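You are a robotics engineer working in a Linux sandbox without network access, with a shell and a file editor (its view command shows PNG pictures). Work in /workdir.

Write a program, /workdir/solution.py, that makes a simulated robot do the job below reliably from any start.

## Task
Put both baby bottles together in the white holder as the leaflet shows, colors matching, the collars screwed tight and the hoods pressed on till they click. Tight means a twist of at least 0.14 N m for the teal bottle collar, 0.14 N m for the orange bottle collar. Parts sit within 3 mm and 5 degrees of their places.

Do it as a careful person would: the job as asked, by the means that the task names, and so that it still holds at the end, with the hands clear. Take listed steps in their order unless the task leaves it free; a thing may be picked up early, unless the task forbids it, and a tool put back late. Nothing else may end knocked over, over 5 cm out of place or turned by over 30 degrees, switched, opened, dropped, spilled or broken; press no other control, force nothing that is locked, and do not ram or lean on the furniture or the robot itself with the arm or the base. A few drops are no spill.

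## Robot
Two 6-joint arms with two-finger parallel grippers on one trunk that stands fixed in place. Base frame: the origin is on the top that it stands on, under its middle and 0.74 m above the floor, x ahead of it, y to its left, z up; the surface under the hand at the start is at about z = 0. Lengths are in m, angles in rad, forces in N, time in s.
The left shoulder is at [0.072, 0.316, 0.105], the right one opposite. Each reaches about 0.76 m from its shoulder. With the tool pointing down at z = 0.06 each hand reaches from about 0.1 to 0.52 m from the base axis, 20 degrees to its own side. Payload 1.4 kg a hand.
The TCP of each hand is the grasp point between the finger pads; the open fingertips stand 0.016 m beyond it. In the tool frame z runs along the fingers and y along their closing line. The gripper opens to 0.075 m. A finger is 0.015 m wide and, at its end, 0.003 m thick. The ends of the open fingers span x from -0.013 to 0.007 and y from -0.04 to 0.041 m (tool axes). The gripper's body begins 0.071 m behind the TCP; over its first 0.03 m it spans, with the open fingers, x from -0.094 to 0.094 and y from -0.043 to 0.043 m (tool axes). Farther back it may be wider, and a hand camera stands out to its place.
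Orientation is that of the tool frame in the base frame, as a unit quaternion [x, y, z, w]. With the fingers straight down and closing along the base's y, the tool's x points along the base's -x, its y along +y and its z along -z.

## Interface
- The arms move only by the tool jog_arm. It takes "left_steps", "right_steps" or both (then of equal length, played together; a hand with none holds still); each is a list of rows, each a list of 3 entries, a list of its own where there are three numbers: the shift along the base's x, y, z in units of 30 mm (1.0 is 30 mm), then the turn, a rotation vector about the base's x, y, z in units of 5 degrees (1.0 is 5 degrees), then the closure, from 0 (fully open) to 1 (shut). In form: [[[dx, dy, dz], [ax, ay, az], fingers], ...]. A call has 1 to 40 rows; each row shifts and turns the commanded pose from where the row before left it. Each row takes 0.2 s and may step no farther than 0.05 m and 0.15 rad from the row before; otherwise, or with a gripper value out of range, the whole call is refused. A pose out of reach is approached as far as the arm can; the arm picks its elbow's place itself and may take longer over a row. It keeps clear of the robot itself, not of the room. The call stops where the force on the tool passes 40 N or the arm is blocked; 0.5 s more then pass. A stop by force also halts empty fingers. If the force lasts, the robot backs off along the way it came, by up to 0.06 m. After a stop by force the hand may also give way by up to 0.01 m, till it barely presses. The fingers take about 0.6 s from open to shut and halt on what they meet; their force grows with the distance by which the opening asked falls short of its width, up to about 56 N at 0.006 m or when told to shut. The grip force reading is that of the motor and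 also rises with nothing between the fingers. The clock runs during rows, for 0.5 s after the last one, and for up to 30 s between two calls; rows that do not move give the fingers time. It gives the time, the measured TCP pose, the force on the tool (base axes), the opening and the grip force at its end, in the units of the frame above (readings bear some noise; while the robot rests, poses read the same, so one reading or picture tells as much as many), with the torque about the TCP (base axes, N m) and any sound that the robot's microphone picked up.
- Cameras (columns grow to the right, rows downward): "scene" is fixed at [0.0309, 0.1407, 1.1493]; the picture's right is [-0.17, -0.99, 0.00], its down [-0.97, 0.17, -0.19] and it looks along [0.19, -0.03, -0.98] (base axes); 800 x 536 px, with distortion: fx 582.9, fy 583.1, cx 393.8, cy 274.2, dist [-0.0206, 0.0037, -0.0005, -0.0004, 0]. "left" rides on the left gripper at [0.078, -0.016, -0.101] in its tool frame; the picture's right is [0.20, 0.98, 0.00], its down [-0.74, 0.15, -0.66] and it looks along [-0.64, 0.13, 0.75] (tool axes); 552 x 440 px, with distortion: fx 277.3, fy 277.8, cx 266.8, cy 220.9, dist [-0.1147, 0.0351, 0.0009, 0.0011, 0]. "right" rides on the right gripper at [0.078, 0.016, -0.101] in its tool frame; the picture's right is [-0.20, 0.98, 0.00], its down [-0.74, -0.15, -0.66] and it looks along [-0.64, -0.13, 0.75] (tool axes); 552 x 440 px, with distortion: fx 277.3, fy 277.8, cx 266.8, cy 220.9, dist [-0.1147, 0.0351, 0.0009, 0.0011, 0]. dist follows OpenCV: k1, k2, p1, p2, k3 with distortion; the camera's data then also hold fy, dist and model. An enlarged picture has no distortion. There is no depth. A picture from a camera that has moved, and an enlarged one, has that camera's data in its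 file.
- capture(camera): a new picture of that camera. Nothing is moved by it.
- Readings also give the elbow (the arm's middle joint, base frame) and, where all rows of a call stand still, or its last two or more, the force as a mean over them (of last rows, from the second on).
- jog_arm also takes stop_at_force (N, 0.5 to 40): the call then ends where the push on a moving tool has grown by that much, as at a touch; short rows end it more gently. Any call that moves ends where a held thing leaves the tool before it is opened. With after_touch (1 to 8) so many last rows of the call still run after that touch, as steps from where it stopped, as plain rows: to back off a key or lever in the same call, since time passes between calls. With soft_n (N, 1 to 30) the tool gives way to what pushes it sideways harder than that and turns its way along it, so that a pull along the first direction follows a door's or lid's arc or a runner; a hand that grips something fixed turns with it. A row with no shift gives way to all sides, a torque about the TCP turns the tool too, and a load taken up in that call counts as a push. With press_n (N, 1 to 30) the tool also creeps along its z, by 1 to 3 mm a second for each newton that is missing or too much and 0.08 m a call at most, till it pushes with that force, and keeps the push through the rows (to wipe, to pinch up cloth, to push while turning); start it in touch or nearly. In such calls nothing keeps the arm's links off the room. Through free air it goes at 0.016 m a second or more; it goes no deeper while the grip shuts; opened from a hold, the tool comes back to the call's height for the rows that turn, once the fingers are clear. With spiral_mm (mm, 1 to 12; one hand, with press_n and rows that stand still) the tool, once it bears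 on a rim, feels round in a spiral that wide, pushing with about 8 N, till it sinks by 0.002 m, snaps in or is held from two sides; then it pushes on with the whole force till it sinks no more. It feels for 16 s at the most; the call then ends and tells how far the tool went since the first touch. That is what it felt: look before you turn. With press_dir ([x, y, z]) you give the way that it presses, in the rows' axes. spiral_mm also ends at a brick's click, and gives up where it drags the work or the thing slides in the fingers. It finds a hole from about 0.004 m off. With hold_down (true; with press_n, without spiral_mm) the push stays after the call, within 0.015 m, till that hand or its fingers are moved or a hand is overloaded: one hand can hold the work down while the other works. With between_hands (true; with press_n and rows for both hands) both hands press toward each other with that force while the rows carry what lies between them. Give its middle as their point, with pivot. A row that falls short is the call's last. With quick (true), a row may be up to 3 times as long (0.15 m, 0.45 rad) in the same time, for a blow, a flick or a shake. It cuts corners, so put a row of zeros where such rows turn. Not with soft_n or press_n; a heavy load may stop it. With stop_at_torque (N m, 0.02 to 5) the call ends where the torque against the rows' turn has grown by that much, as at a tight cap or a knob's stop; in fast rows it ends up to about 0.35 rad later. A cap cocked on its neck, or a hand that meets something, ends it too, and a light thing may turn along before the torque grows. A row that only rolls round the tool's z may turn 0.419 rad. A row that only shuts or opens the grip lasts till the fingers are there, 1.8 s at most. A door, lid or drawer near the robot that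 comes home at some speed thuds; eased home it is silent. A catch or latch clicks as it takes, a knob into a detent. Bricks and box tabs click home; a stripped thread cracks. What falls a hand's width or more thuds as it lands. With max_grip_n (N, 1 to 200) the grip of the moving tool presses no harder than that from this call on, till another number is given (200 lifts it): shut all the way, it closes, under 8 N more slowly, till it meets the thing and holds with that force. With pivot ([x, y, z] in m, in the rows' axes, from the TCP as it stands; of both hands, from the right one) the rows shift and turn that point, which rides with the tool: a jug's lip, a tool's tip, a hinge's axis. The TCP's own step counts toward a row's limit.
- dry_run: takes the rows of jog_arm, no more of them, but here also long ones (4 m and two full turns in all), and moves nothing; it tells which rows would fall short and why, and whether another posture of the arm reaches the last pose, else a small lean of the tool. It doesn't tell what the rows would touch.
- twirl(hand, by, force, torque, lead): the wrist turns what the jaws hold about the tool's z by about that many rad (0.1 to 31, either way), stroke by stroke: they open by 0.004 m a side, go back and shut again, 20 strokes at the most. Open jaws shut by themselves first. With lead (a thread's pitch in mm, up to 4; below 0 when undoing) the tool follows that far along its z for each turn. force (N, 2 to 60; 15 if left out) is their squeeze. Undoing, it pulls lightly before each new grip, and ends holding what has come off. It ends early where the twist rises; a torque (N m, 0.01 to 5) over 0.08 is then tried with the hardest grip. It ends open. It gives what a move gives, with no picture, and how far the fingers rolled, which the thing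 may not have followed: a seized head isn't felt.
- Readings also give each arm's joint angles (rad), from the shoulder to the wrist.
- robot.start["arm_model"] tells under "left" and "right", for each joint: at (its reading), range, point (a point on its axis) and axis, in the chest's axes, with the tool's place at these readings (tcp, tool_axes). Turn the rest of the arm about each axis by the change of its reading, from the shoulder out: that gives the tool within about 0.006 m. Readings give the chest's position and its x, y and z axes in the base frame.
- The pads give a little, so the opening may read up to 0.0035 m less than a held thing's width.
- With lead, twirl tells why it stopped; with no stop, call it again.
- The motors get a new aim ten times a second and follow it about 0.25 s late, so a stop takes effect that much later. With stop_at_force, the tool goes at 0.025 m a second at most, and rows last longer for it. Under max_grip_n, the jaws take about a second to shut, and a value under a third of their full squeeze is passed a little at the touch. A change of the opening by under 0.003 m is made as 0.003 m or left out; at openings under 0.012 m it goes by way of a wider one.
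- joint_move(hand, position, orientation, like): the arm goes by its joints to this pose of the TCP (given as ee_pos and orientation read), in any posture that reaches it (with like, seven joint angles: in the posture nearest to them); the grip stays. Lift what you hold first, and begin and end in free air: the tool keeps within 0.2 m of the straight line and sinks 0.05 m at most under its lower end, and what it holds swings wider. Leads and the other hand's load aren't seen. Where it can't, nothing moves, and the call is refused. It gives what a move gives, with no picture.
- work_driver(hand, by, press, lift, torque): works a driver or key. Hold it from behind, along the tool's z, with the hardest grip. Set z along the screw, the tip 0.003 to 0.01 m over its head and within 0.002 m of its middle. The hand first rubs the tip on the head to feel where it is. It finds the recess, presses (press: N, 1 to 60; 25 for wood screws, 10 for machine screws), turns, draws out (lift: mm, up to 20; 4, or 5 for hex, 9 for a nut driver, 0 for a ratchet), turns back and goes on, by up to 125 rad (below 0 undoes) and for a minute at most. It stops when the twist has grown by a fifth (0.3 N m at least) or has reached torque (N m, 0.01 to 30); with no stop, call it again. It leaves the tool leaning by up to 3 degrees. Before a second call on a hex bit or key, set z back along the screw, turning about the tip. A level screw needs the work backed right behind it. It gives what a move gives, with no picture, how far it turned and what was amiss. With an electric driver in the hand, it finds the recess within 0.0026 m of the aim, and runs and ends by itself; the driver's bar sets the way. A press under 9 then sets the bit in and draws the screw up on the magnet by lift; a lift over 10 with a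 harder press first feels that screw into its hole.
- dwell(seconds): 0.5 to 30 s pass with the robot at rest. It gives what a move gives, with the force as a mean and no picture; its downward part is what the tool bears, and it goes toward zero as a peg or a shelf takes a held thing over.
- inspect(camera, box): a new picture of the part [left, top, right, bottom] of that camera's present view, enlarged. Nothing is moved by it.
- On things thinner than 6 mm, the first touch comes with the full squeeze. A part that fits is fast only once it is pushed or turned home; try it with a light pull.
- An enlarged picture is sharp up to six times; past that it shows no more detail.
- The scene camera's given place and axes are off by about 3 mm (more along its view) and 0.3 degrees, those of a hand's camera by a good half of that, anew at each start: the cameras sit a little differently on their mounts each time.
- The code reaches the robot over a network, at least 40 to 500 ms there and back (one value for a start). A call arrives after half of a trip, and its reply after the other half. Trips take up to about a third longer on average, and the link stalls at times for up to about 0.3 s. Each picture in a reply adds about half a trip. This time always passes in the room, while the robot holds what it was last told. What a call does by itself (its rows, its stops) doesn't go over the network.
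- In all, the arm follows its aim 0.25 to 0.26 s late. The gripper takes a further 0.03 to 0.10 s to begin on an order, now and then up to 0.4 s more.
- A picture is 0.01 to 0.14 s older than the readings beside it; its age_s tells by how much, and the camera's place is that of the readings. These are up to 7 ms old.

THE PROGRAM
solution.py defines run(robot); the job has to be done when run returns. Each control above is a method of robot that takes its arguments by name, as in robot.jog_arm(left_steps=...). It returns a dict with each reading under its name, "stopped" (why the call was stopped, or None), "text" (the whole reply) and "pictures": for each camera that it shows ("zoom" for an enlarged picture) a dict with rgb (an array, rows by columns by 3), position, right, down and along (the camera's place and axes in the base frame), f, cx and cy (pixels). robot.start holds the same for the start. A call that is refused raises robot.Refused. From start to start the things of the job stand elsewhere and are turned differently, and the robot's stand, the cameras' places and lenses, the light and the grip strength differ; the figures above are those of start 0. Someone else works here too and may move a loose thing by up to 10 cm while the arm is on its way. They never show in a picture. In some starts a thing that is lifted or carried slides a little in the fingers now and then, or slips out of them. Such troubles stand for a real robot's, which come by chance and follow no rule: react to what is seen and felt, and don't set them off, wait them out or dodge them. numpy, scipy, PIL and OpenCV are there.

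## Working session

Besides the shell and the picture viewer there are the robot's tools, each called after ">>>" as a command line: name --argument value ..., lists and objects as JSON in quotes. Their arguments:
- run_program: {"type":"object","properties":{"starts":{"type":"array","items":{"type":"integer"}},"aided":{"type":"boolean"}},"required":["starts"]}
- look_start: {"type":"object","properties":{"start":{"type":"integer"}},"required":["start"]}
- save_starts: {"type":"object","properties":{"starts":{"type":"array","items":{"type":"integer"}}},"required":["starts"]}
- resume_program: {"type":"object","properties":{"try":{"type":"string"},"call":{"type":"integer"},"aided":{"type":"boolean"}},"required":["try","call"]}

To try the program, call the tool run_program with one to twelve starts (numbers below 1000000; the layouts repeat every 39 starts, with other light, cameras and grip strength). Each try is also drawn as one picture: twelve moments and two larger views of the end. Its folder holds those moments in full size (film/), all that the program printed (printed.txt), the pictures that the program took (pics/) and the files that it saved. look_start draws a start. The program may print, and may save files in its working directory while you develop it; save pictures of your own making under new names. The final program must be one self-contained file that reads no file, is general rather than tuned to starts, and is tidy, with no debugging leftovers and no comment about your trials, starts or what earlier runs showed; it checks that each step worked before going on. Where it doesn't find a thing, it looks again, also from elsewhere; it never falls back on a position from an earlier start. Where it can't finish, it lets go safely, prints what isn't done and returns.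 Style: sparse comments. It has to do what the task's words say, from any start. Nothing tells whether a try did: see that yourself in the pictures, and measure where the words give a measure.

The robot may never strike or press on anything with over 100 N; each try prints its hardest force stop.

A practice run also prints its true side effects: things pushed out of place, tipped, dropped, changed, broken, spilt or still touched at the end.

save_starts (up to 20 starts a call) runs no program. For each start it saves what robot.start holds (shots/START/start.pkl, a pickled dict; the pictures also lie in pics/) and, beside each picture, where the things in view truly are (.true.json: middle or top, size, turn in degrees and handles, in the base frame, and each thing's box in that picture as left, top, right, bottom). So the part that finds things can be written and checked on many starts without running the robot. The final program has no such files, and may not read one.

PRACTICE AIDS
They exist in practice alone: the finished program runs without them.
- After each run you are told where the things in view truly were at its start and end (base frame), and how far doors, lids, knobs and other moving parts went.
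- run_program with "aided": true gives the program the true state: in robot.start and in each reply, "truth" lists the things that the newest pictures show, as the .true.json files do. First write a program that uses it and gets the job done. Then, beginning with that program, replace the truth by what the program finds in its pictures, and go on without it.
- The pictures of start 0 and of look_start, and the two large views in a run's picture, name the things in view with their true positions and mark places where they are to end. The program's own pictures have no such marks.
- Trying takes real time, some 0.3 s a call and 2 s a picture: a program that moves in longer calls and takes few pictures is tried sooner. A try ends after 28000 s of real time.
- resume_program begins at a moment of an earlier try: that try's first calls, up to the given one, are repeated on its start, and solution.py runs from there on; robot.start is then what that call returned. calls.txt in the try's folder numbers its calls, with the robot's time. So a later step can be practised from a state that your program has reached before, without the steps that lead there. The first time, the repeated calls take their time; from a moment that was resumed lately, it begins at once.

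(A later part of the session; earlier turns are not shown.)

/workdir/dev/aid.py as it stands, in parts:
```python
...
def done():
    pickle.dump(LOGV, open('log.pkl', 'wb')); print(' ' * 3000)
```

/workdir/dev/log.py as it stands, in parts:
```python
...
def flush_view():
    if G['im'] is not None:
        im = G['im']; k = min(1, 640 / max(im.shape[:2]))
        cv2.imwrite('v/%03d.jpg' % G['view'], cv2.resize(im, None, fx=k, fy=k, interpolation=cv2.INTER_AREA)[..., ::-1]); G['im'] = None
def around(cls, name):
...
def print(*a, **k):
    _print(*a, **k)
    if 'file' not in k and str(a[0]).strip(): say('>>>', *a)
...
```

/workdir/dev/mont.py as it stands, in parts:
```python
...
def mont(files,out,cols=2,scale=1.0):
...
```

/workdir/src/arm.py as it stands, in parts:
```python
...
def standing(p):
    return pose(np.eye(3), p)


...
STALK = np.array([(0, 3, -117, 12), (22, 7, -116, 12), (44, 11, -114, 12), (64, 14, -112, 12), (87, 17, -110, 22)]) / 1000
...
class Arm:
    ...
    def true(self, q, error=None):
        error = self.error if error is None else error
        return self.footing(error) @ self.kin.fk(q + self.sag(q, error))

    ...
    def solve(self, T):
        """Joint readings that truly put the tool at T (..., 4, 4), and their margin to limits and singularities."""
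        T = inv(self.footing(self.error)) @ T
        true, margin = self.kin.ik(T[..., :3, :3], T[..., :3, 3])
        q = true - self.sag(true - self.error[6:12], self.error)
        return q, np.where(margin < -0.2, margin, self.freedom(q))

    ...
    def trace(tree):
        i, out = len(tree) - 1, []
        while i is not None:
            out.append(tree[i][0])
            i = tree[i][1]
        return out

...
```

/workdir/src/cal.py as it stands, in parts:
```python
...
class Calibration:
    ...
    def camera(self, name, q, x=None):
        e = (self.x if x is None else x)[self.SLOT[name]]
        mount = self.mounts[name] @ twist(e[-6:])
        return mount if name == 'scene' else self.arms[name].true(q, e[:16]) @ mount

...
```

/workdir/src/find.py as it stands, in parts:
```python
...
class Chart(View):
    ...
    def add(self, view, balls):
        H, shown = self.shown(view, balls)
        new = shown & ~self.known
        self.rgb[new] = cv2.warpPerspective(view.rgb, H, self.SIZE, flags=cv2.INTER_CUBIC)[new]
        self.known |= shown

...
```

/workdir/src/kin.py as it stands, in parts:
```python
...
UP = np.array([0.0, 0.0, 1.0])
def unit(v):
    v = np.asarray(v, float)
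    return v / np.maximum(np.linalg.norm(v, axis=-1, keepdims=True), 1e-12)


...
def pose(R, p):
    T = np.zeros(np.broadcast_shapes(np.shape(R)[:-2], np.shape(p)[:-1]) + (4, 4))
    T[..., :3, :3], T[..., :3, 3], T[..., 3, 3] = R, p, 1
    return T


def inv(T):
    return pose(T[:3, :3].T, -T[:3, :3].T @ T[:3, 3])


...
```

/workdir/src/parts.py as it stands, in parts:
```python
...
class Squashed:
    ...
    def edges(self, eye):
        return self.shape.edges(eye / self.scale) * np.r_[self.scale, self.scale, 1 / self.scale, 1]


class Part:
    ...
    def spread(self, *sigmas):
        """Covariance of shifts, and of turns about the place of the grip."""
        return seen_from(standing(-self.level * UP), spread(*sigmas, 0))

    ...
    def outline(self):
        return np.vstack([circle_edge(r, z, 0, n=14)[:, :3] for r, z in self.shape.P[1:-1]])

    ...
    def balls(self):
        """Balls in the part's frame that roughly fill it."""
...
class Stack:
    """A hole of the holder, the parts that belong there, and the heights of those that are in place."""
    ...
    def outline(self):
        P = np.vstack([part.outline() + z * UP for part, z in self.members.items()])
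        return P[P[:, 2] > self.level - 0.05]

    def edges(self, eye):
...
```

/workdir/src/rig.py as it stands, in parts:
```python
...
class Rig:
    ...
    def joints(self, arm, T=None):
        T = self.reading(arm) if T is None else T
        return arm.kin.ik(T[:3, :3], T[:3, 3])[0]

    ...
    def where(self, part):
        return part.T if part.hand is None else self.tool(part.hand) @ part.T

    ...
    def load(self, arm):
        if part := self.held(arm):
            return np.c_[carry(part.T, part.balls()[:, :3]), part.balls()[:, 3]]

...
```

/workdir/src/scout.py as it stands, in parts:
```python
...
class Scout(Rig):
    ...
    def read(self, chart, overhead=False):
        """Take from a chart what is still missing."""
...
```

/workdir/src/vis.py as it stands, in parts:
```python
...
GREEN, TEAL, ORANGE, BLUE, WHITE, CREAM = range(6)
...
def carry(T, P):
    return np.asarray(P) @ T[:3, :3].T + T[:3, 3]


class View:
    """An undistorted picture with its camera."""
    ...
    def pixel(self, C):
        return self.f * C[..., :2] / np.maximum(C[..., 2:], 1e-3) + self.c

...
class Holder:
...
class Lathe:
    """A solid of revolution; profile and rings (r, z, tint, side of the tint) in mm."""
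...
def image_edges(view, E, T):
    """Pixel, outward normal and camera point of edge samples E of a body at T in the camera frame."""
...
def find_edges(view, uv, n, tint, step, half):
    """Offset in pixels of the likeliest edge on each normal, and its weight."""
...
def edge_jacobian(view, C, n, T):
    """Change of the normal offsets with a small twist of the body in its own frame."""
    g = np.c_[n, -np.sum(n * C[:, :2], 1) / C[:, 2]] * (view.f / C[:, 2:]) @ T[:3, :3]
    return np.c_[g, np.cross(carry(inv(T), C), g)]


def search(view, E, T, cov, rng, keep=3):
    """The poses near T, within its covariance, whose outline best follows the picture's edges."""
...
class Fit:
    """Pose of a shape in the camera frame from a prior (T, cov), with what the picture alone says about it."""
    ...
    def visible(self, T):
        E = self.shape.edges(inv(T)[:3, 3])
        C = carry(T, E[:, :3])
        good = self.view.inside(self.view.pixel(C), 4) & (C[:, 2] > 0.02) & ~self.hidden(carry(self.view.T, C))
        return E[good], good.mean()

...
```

```bash
cd /workdir && cat > dev/ds.py <<'E'
# offline access to the views of a logged run
import re,glob,json,zlib,io,pickle,os
for f in ('kin','vis','arm','cal','parts','find','rig','scout','plan','job'): exec(open(f'/workdir/src/{f}.py').read())
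import sys; sys.path.insert(0,'/workdir/dev'); from mont import mont
np.set_printoptions(suppress=True,linewidth=200)
rng=np.random.default_rng(0); none=lambda P:np.zeros(len(P),bool)
class Loader(pickle.Unpickler):
    def persistent_load(self,i): return None if i in('robot','none') else globals()[i]
def state(run,call):
    n=max(int(f.split('state')[-1][:-4]) for f in glob.glob(f'runs/{run}/v/state*.bin') if int(f.split('state')[-1][:-4])<=call)
    return Loader(io.BytesIO(zlib.decompress(open(f'runs/{run}/v/state{n}.bin','rb').read()))).load()
def rawview(run,n):
    fs=sorted((f for f in glob.glob(f'runs/{run}/pics/*.png') if '/000_' not in f),key=lambda f:int(f.split('/')[-1].split('_')[0]))
    f=fs[n-1]; d=json.load(open(f[:-3]+'json')); d['rgb']=cv2.imread(f)[...,::-1].copy(); return View(d)
def calview(job,run,n,cam):
    v=rawview(run,n); arm=job.arms.get(cam); v.name,v.q=cam,arm and job.joints(arm,v.T@inv(job.cal.mounts[cam])); v.T=job.cal.camera(cam,v.q); return v
def sees(pat,runs):
    for f in sorted(sum((glob.glob('runs/%s*/trace.txt'%p) for p in runs),[])):
        run=f.split('/')[1]; done=set()
        for l in open(f):
            m=re.search(r'^ *(\d+) .*see (%s) v(\d+) (\w) (\w+) +((?:q[\d./]+ ?)+) \((.*?)\) t(\d+)(?: err\((.*?)\) T(\d+))?(?: in\((.*?)\) (-?\d+))?'%pat,l)
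            if m and m[3] not in done:
                done.add(m[3]); a=lambda s:np.array(s.split(','),float)/1000
                yield dict(run=run,call=int(m[1]),name=m[2],n=int(m[3]),cam={'l':'left','r':'right','s':'scene'}[m[4]],ok=m[5],q=max(float(x[1:5]) for x in m[6].split()),mid=a(m[7]),t=int(m[8]),err=m[9] and a(m[9]),T=m[10] and int(m[10]),grip=m[11] and a(m[11]),ang=m[12] and np.radians(float(m[12])),line=l)
def setup(e,fresh=True):
    job=state(e['run'],e['call']); v=calview(job,e['run'],e['n'],e['cam'])
    part=next(p for s in [Stack('orange',ORANGE,'short',Holder.HOLE,90),Stack('teal',TEAL,'tall',-Holder.HOLE,140)] for p in s.parts if p.name==e['name'])
    arm=job.arms[e['cam']]
    if e['grip'] is not None:
        z=np.array([np.sin(e['ang']),0,-np.cos(e['ang'])]); T=arm.true(v.q)@pose(np.stack([np.cross([0,1,0],z),[0,1,0],z],1),e['grip']-part.level*z)
        C,r=arm.balls(v.q,part.width-0.001); C,r=C[:-len(STALK)]-v.T[:3,3],r[:-len(STALK)]
        def hid(P):
            d=P-v.T[:3,3]; t=np.clip(d@C.T/np.sum(d*d,1)[:,None],0,1); return (np.linalg.norm(t[...,None]*d[:,None]-C,axis=-1)<r).any(1)
    else: T=standing(e['mid']-part.shape.height/2*UP); hid=none
    return job,v,part,inv(v.T)@T,hid
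def draw(im,v,E,T,col=(255,0,255),k=1):
    for q in image_edges(v,E,T)[0]: cv2.circle(im,tuple(np.clip(np.round((q+.5)*k-.5),-99,9999).astype(int)),1,col,-1)
def crop(v,part,T,size=520,E=None,pad=12):
    uv=v.pixel(carry(T,part.outline())); lo,hi=uv.min(0)-pad,uv.max(0)+pad; k=size/(hi-lo).max()
    im=cv2.warpAffine(v.rgb,np.array([[k,0,-k*lo[0]],[0,k,-k*lo[1]]]),tuple(((hi-lo)*k).astype(int)),flags=cv2.INTER_CUBIC)
    if E is not None:
        for q in image_edges(v,E,T)[0]: cv2.circle(im,tuple(np.round((q-lo)*k).astype(int)),1,(255,0,255),-1)
    return im[...,::-1].copy()
E
cat > /tmp/t.py <<'E'
exec(open('dev/ds.py').read())
ims=[]
for e in list(sees('teal collar|orange collar',['026_start78','026_start80'])):
    if e['n'] in (96,126,147,128,132,123) and e['run'].endswith('78'):
        job,v,part,T,hid=setup(e); ims.append(crop(v,part,T))
mont(ims,'/tmp/m.png',3)
E
python /tmp/t.py
```

```text
(no output)
```

View /tmp/m.png

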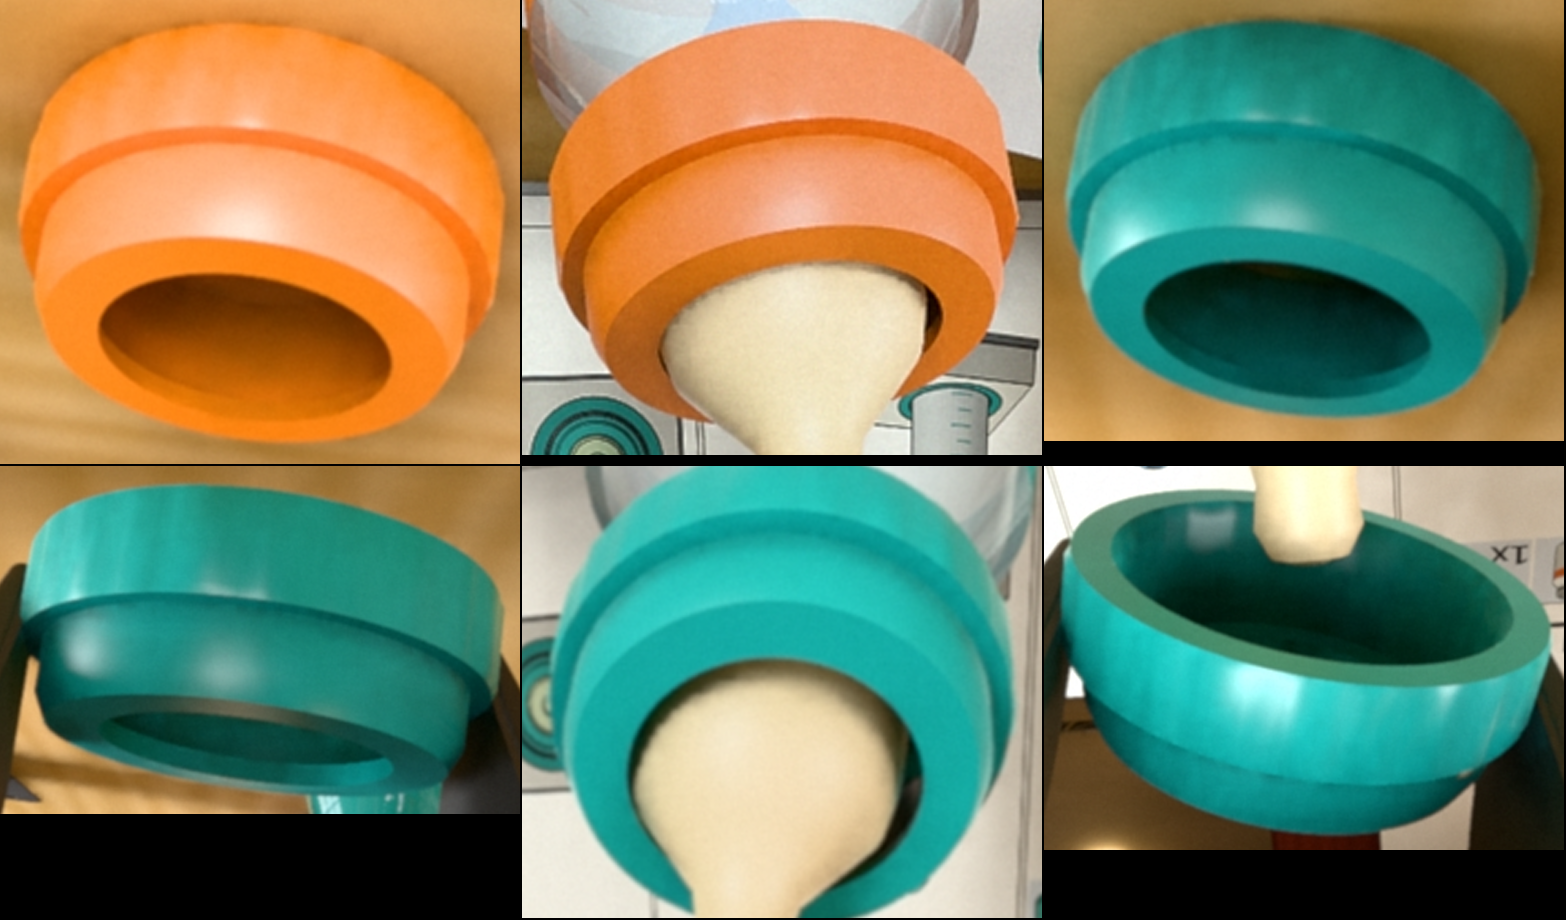

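```bash
cd /workdir && cat > dev/shapefit.py <<'E'
exec(open('dev/ds.py').read())
from scipy.optimize import least_squares
_c=contrast
def contrast(d,tint): return np.where(tint==6,0.9*np.linalg.norm(d,axis=-1),_c(d,np.minimum(tint,5)))
def shapefit(make,p0,items,names,iters=5,prior=1.0):
    # make(p)->(edges(eye)) with a fixed sample layout is not needed: residuals by nearest point on the moved model
    p=np.array(p0,float); Ts=[it[2] for it in items]
    for k in range(iters):
        A=np.eye(len(p))/prior**2; b=(np.array(p0)-p)/prior**2; qs=[]; keep=[]
        for i,(v,part,_,hid) in enumerate(items):
            shape=make(p); f=Fit(v,shape,Ts[i],part.spread(*([2,2,2,2,2] if k else [4,4,4,4,4])),hid,rng); T=Ts[i]=f.T; qs.append(f.quality)
            E=f.visible(T)[0]; uv,n,C=image_edges(v,E,T); d,w=find_edges(v,uv,n,E[:,9].astype(int),1.5 if k<2 else 1,4); w=w/(1+(d/2)**2)**2
            Jp=edge_jacobian(v,C,n,T)[:,:5]; Js=[]
            for j in range(len(p)):
                E2=make(p+0.3*np.eye(len(p))[j]).edges(inv(T)[:3,3]); near=np.argmin(np.linalg.norm(E[:,None,:3]-E2[:,:3],axis=-1)+0.002*np.linalg.norm(E[:,None,3:6]-E2[:,3:6],axis=-1),1)
                u2,n2,_=image_edges(v,E2[near],T); x=np.sum((u2-uv)*unit(n+n2*np.sign(np.sum(n*n2,1))[:,None]),1)/0.3; Js.append(np.where(np.linalg.norm(E[:,:3]-E2[near,:3],axis=1)<0.0016,x,0))
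            Js=np.array(Js).T; W=np.sqrt(w)[:,None]; Jp,Js,d=Jp*W,Js*W,d*W[:,0]
            P=np.eye(len(d))-Jp@np.linalg.solve(Jp.T@Jp+np.diag([1e4]*3+[100]*2),Jp.T); A+=Js.T@P@Js/4; b+=Js.T@P@d/4
        p+=np.linalg.solve(A,b); print(k,' '.join('%s=%.2f'%x for x in zip(names,p)),'q',np.round(np.percentile(qs,[0,25,50,75]),2))
    print('sd',np.round(np.sqrt(np.diag(np.linalg.inv(A))),2))
    return p,Ts
E
cat > /tmp/t.py <<'E'
exec(open('dev/shapefit.py').read())
items=[]
for e in list(sees('teal collar|orange collar',['026'])):
    if e['ok']=='True' and e['T'] is not None and e['T']<3 and e['t']<3 and (e['grip'] is not None or e['mid'][2]<0.02) and np.linalg.norm(e['err'])<0.009:
        job,v,part,T,hid=setup(e); items.append((v,part,T,hid))
items=items[::2]; print(len(items))
def make(p):
    hw,ru,zc,rt,rh,H=p
    return Lathe([(28,0),(28,hw),(ru,hw),(ru,zc),(rt,H)],6,[(rh,H,6,0),(rt,H,6,0),(28,hw,6,0),(ru,hw,6,0)])
p,Ts=shapefit(make,[10.5,25,18,24,16,20],items,'hw ru zc rt rh H'.split())
mont([crop(v,part,T,400,make(p).edges(inv(T)[:3,3])) for (v,part,_,_),T in list(zip(items,Ts))[::3][:8]],'/tmp/m.png',4)
E
OMP_NUM_THREADS=1 python /tmp/t.py
```

```text
29
0 hw=11.07 ru=25.33 zc=17.22 rt=23.91 rh=16.72 H=20.22 q [0.63 0.72 0.77 0.82]
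1 hw=11.19 ru=25.40 zc=17.11 rt=23.89 rh=17.26 H=20.27 q [0.75 0.85 0.9  0.93]
2 hw=11.20 ru=25.44 zc=17.08 rt=23.90 rh=17.40 H=20.28 q [0.86 0.93 0.95 0.96]
3 hw=11.20 ru=25.45 zc=17.09 rt=23.91 rh=17.43 H=20.29 q [0.86 0.93 0.95 0.97]
4 hw=11.21 ru=25.46 zc=17.10 rt=23.91 rh=17.43 H=20.30 q [0.85 0.93 0.95 0.97]
sd [0.03 0.03 0.17 0.03 0.03 0.04]
```

View /tmp/m.png

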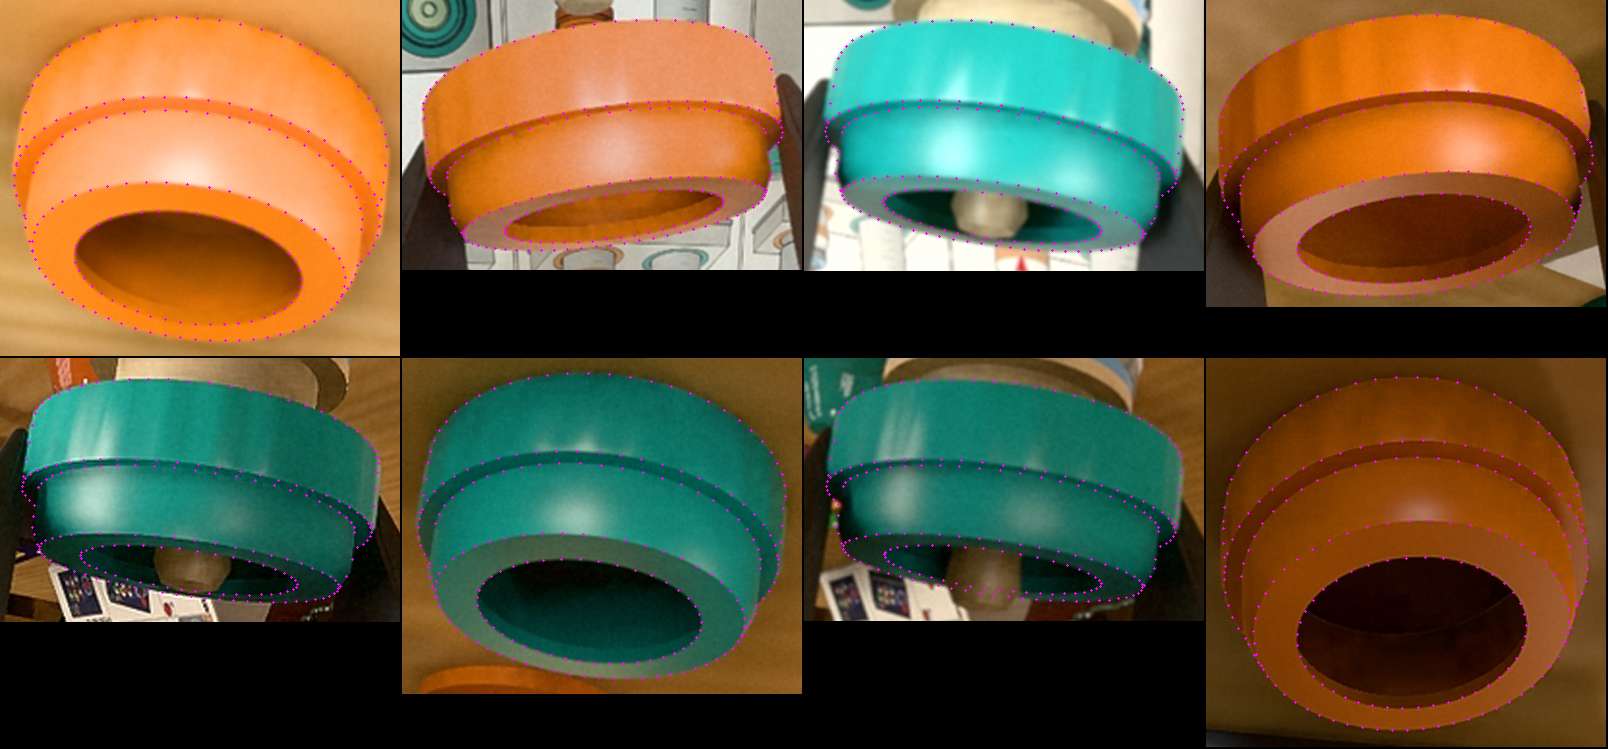

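```bash
cd /workdir && python - <<'E'
import re,glob,cv2,sys
sys.path.insert(0,'dev'); from mont import mont
ims=[]
for f in sorted(glob.glob('runs/026*/trace.txt')):
    for l in open(f):
        m=re.search(r'see (\S+-stack|teat) v(\d+) (\w) (\w+) +((?:q[\d./]+ ?)+)',l)
        if m and max(float(x[1:5]) for x in m[5].split())<0.5:
            print(f[14:16],l.strip()[:120])
            im=cv2.imread(f[:-9]+'v/%03d.jpg'%int(m[2])); k=330/max(im.shape[:2]); im=cv2.resize(im,None,fx=k,fy=k,interpolation=cv2.INTER_AREA); cv2.putText(im,f[14:16]+':'+m[2],(3,14),0,.5,(255,255,0),2)
            if m[4]!='None': ims.append(im)
mont(ims[:15],'/tmp/m.png',5)
E
```

```text
78 250  334  see teal-stack v67 l None  q0.00/0.00 q0.00/0.00 (396,189,76) t0 err(-4,2,0) T0
78 380  487  see teat v94 l False  q0.28/1.00 q0.35/0.95 (396,188,168) t0 err(-4,1,0) T0
78 400  514  see orange-stack v99 l False  q0.38/0.60 q0.37/0.57 (366,88,51) t0 err(-4,1,0) T0
78 482  630  see orange-stack v120 r True  q0.40/0.55 q0.45/0.57 (362,88,52) t0 err(-8,1,1) T0
78 589  830  see teal-stack v129 l True  q0.42/0.52 q0.48/0.51 (396,188,77) t0 err(-4,1,1) T0
78 636  880  see teal-stack v139 l True  q0.44/0.51 q0.44/0.51 (397,190,76) t0 err(-3,3,-0) T0
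78 676  927  see teal-stack v148 l False  q0.21/0.37 q0.21/0.36 (397,190,76) t0 err(-3,3,0) T0
80 199  302  see teal-stack v57 l None  q0.00/0.00 q0.00/0.00 (195,-168,76) t0 err(1,-0,0) T0
80 260  378  see teat v70 l False  q0.26/0.85 q0.30/0.87 (413,180,58) t0 err(1,1,-0) T1 in(0.6,0.0,11.4) -30
80 260  378  see teat v70 l False  q0.25/0.87 q0.39/0.82 (413,180,58) t0 err(1,1,-0) T1 in(0.6,0.0,11.4) -30
83 231  432  see orange-stack v67 r None  q0.22/0.15 q0.25/0.15 (133,35,51) t0 err(-3,4,0) T0
83 288  522  see teal-stack v79 r None  q0.00/0.00 q0.00/0.00 (224,83,76) t0 err(-1,4,0) T0
86 169  252  see teal-stack v49 l None  q0.00/0.00 q0.00/0.00 (298,-44,76) t0 err(2,5,0) T0
87 148  210  see teal-stack v45 l None  q0.00/0.00 q0.00/0.00 (303,238,76) t0 err(-1,2,0) T0
87 223  303  see teat v62 l False  q0.09/1.00 q0.10/1.00 (432,80,19) t0 err(49,47,-0) T0
87 543  748  see teal-stack v129 l False  q0.12/0.60 q0.17/0.46 (303,238,76) t0 err(38,-180,49) T90
87 573  793  see teal-stack v135 l False  q0.09/0.61 q0.11/0.59 (303,238,76) t0 err(38,-180,49) T90
```

View /tmp/m.png

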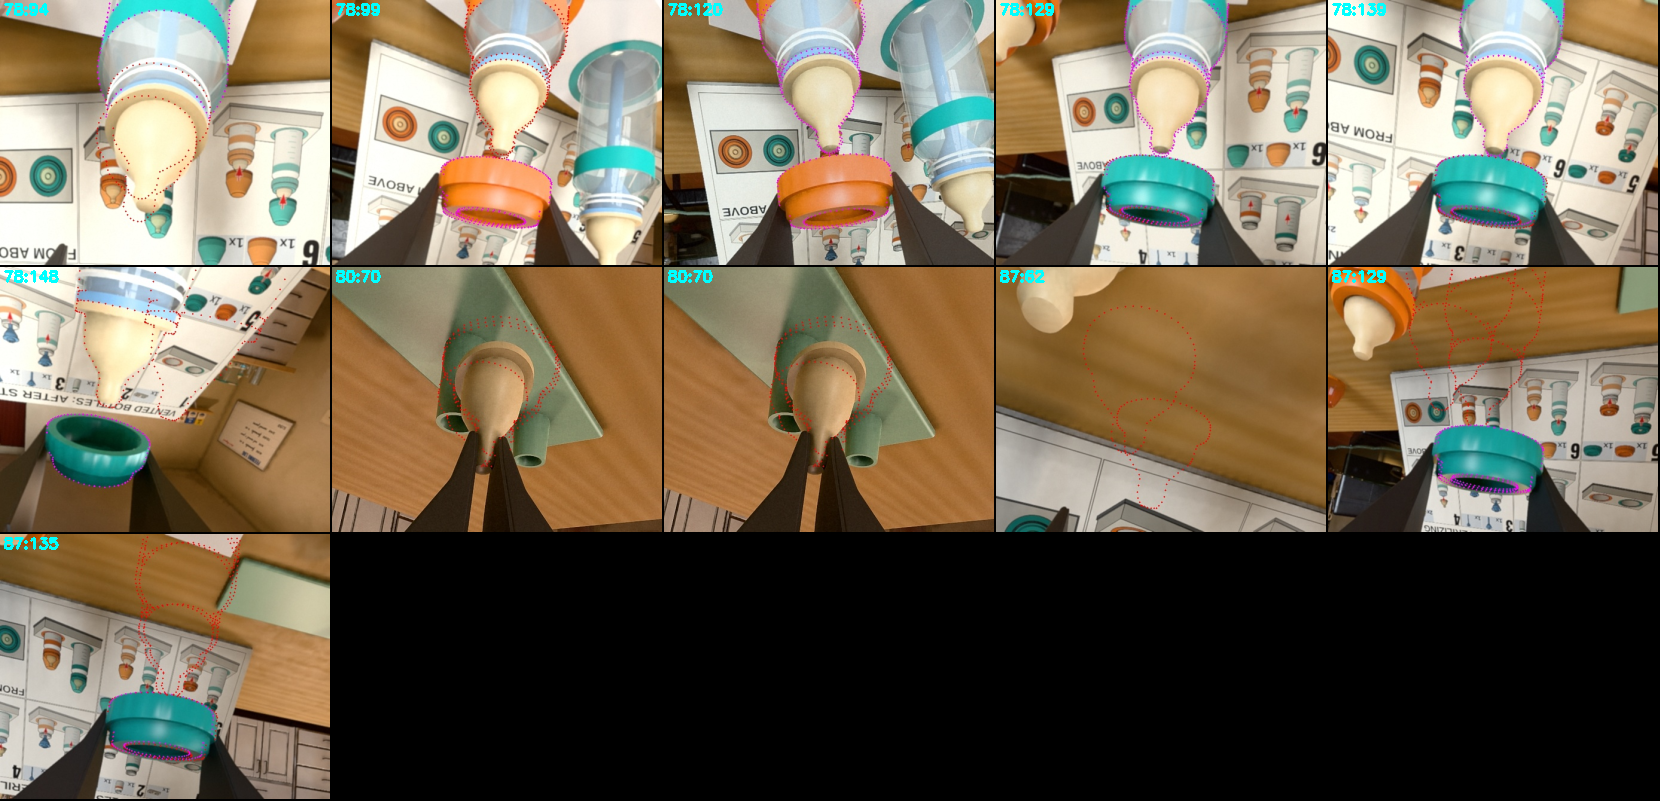

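```bash
cd /workdir && ./tr 026_start80 . 150 | awk '$1>=240 && $1<=300' | head -30; echo; ./tr 026_start87 . 150 | awk '$1>=425 && $1<=520' | head -60
```

```text
 241  352  lower Y (0.7,1.0,1.6) [ 2. -0.  2.]
 243  355 sits R teat orange-stack
 245  356  see orange-stack v67 r Y  q0.57/0.44 q0.54/0.52 (299,-169,51) t0 err(1,-0,0) T0
 245  356  see teat v67 r Y  q0.89/1.00 (300,-168,118) t0 err(1,-0,0) T0
 245  356  -> Y
 245  356 plan teat _
 245  356  -> 0.54 L 0.52 (296,-37,0) w0.0125
 245  356 take L teat 0.52
 250  368  see teat v68 l Y  q0.72/1.00 q0.73/1.00 (412,180,23) t0 err(2,1,-2) T0
 255  372  lower Y (0.9,0.3,0.5) [ 0. -1.  1.]
 257  374  shut 12.4
 260  378  see teat v70 l N  q0.26/0.85 q0.30/0.87 (413,180,58) t0 err(1,1,-0) T1 in(0.6,0.0,11.4) -30
 260  378  see teat v70 l N  q0.25/0.87 q0.39/0.82 (413,180,58) t0 err(1,1,-0) T1 in(0.6,0.0,11.4) -30
 260  378 >>> Trouble: the teat does not show in the fingers
 260  378 set_aside L teat
 265  383  lower Y (0.2,0.1,0.5) [-2.  2.  0.]
 269  388 survey
 273  393  holder v71 s Y  q0.99/0.72 s0 (248,-169) err(1,-1)
 274  393 plan teat _
 274  393  -> 1.32 L 0.70 None w0.033
 274  393 take L teat 0.70
 278  400  see teat v73 l Y  q0.82/1.00 q0.82/1.00 (356,165,19) t0 err(1,1,0) T0
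 284  405  lower Y (0.1,0.8,-0.7) [-1. -1.  2.]
 286  408  shut 29.0
 289  411  see teat v75 l Y  q0.68/0.91 q0.72/0.87 (357,164,71) t1 err(1,1,1) T0 in(0.4,-0.9,7.9) -40
 289  411 place L teat teal-stack
 292  417  see teat v76 l Y  q0.93/0.89 (193,-165,193) t1 err(-1,1,-2) T1 in(0.7,-1.2,8.0) -40
 292  417  see teal-stack v76 l Y  q0.70/0.68 q0.70/0.69 (193,-167,75) t0 err(-1,1,-1) T0
 296  420  see teat v77 l Y  q0.86/0.89 (192,-166,181) t1 err(-2,1,-2) T1 in(0.8,-1.4,7.8) -41
 296  420  see teal-stack v77 l Y  q0.75/0.64 q0.76/0.64 (193,-166,75) t0 err(-1,2,-1) T0

 425  602  see teal collar v98 l Y  q0.52/0.84 q0.52/0.82 (304,240,173) t0 err(6,-2,-3) T2 in(-3.4,0.3,14.2) -42
 425  602  see teal-stack v98 l Y  q0.58/0.66 q0.59/0.66 (304,238,76) t0 err(-0,2,0) T0
 430  606  lower Y (3.8,-1.8,4.1) [0. 0. 5.]
 432  610 sits L teal collar teal-stack
 434  611  see teal-stack v99 l Y  q0.66/0.48 q0.65/0.48 (303,236,76) t0 err(-1,2,0) T0
 434  611  see teal collar v99 l Y  q0.11/0.64 q0.68/0.53 (301,238,120) t4 err(-23,-139,108) T3
 437  614  see teal-stack v100 l Y  q0.61/0.59 q0.61/0.59 (304,237,76) t0 err(-0,3,0) T0
 437  614  see teal collar v100 l N  q0.21/0.81 q0.66/0.55 (303,238,151) t0 err(-21,-139,139) T3
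 440  618  see teal-stack v101 l Y  q0.75/0.55 q0.74/0.55 (304,238,77) t0 err(-0,4,1) T0
 440  618  see teal collar v101 l Y  q0.14/0.64 q0.57/0.62 (298,244,123) t4 err(-26,-133,111) T3
 440  618  -> N
 440  618 >>> Trouble: the teal collar does not sit right
 442  620 survey
 445  625  holder v102 s Y  q0.99/0.66 s0 (302,186) err(-0,2)
 446  625 plan teal collar _
 446  625  -> 0.83 L 0.70 None w0.056
 446  625 take L teal collar 0.70
 450  632  see teal collar v104 l Y  q0.41/0.55 q0.63/0.52 (302,238,117) t2 err(-22,-139,105) T3
 455  637  lower Y (0.6,0.1,0.5) [-1. -1.  2.]
 456  639  shut 54.1
 459  642  see teal collar v106 l Y  q0.41/0.66 q0.36/0.70 (302,238,154) t1 err(-22,-139,142) T3 in(0.5,-0.3,9.9) -41
 459  642 place L teal collar teal-stack
 462  646  see teal collar v107 l N  q0.35/0.90 q0.40/0.99 (303,238,211) t0 err(-21,-139,199) T3 in(0.5,-0.3,9.9) -41
 462  646  see teal collar v107 l N  q0.35/0.90 q0.42/1.00 (303,238,211) t0 err(-21,-139,199) T3 in(0.5,-0.3,9.9) -41
 462  646 >>> Trouble: the teal collar does not show in the fingers
 462  646 set_aside L teal collar
 468  655  lower N (4.9,-2.6,13.7) [-4.  0. 11.]
 472  659 survey
 475  663  holder v108 s Y  q1.00/0.68 s0 (302,186) err(-0,2)
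 476  663 plan teal collar _
 476  663  -> 1.32 L 0.70 None w0.056
 476  663 take L teal collar 0.70
 480  670  see teal collar v110 l N  q0.17/1.00 q0.30/1.00 (289,391,25) t2 err(112,-78,15) T0
 480  670 >>> Trouble: the teal collar is not where it was
 482  671 survey
 485  676  holder v111 s Y  q1.00/0.68 s0 (302,186) err(-0,2)
 486  676  overview
 497  684   read chart4 1s h1.00 l0.90 s0.94 others 9 missing: [] guess: ['teal collar(299,396)', 'teal collar(370,-460)', 'teal collar(327,-474)']
 497  684    + teal collar (178,472,10) t0 err(1,3,-0) T0
 499  692 plan teal collar _
 499  692  -> 1.28 L 0.70 None w0.056
 499  692 take L teal collar 0.70
 503  698  see teal collar v121 l Y  q0.71/1.00 q0.71/1.00 (177,470,9) t0 err(0,1,-1) T0
 509  703  lower Y (-0.1,0.5,0.1) [ 1. -1.  2.]
 510  706  shut 54.7
 513  708  see teal collar v123 l N  q0.40/0.90 q0.43/0.90 (176,470,47) t0 err(-1,1,-1) T0 in(-0.1,0.0,7.6) -40
 513  708  see teal collar v123 l N  q0.40/0.90 q0.42/0.91 (176,470,47) t0 err(-1,1,-1) T0 in(-0.1,0.0,7.6) -40
 513  708 >>> Trouble: the teal collar does not show in the fingers
 513  708 set_aside L teal collar
 518  716  lower Y (5.5,0.7,4.1) [2. 2. 8.]
```

```bash
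cd /workdir && ./tr 026_start79 . 150 | tail -8; tail -5 runs/026_start79/calls.txt; cat runs/026_start79/printed.txt | head; ls runs/026_start79/v | grep state; ./tr 026 x; for s in 80 83 86 78; do ./tr 026_start$s 'stroke|sunk' | awk '{printf "%s ", ($3=="sunk"? "sunk=" $4 "\n" : $5)}'; done
```

```text
  62  116 plan short bottle _
  62  116  -> 1.25 L 0.52 None w0.056
  62  116 take L short bottle 0.52
  66  122  see short bottle v25 l Y  q0.68/0.94 q0.69/0.94 (298,201,45) t0 err(1,-0,-0) T0
  72  128  lower Y (0.3,-0.7,-0.6) [1. 0. 2.]
  73  130  shut 54.9
  76  134  see short bottle v27 l Y  q0.67/0.93 q0.68/0.93 (298,200,106) t0 err(1,0,-1) T0 in(-0.0,-0.7,1.0) -30
  76  134 place L short bottle orange-stack
74 132.5 s jog_arm
75 133.8 s dwell
76 133.9 s inspect
77 139.1 s jog_arm
78 140.3 s dwell
state4.bin
state62.bin
0.07 0.05 0.00 0.10 0.06 0.09 0.12 0.10 0.27 sunk=8.2
 0.08 0.06 0.09 0.07 0.38 sunk=7.9
 0.06 0.06 0.06 0.04 0.03 0.08 0.29 sunk=7.3
 0.04 0.07 0.08 0.10 0.20 0.25 0.46 sunk=7.5
 0.06 -0.01 0.02 0.02 0.04 0.19 0.20 0.31 sunk=8.1
 0.05 0.01 0.01 0.03 0.14 0.15 0.17 0.27 sunk=7.1
 0.06 0.04 0.07 0.05 0.03 0.02 0.22 0.21 0.56 sunk=7.7
 grep: /workdir/runs/026/trace.txt: No such file or directory
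```

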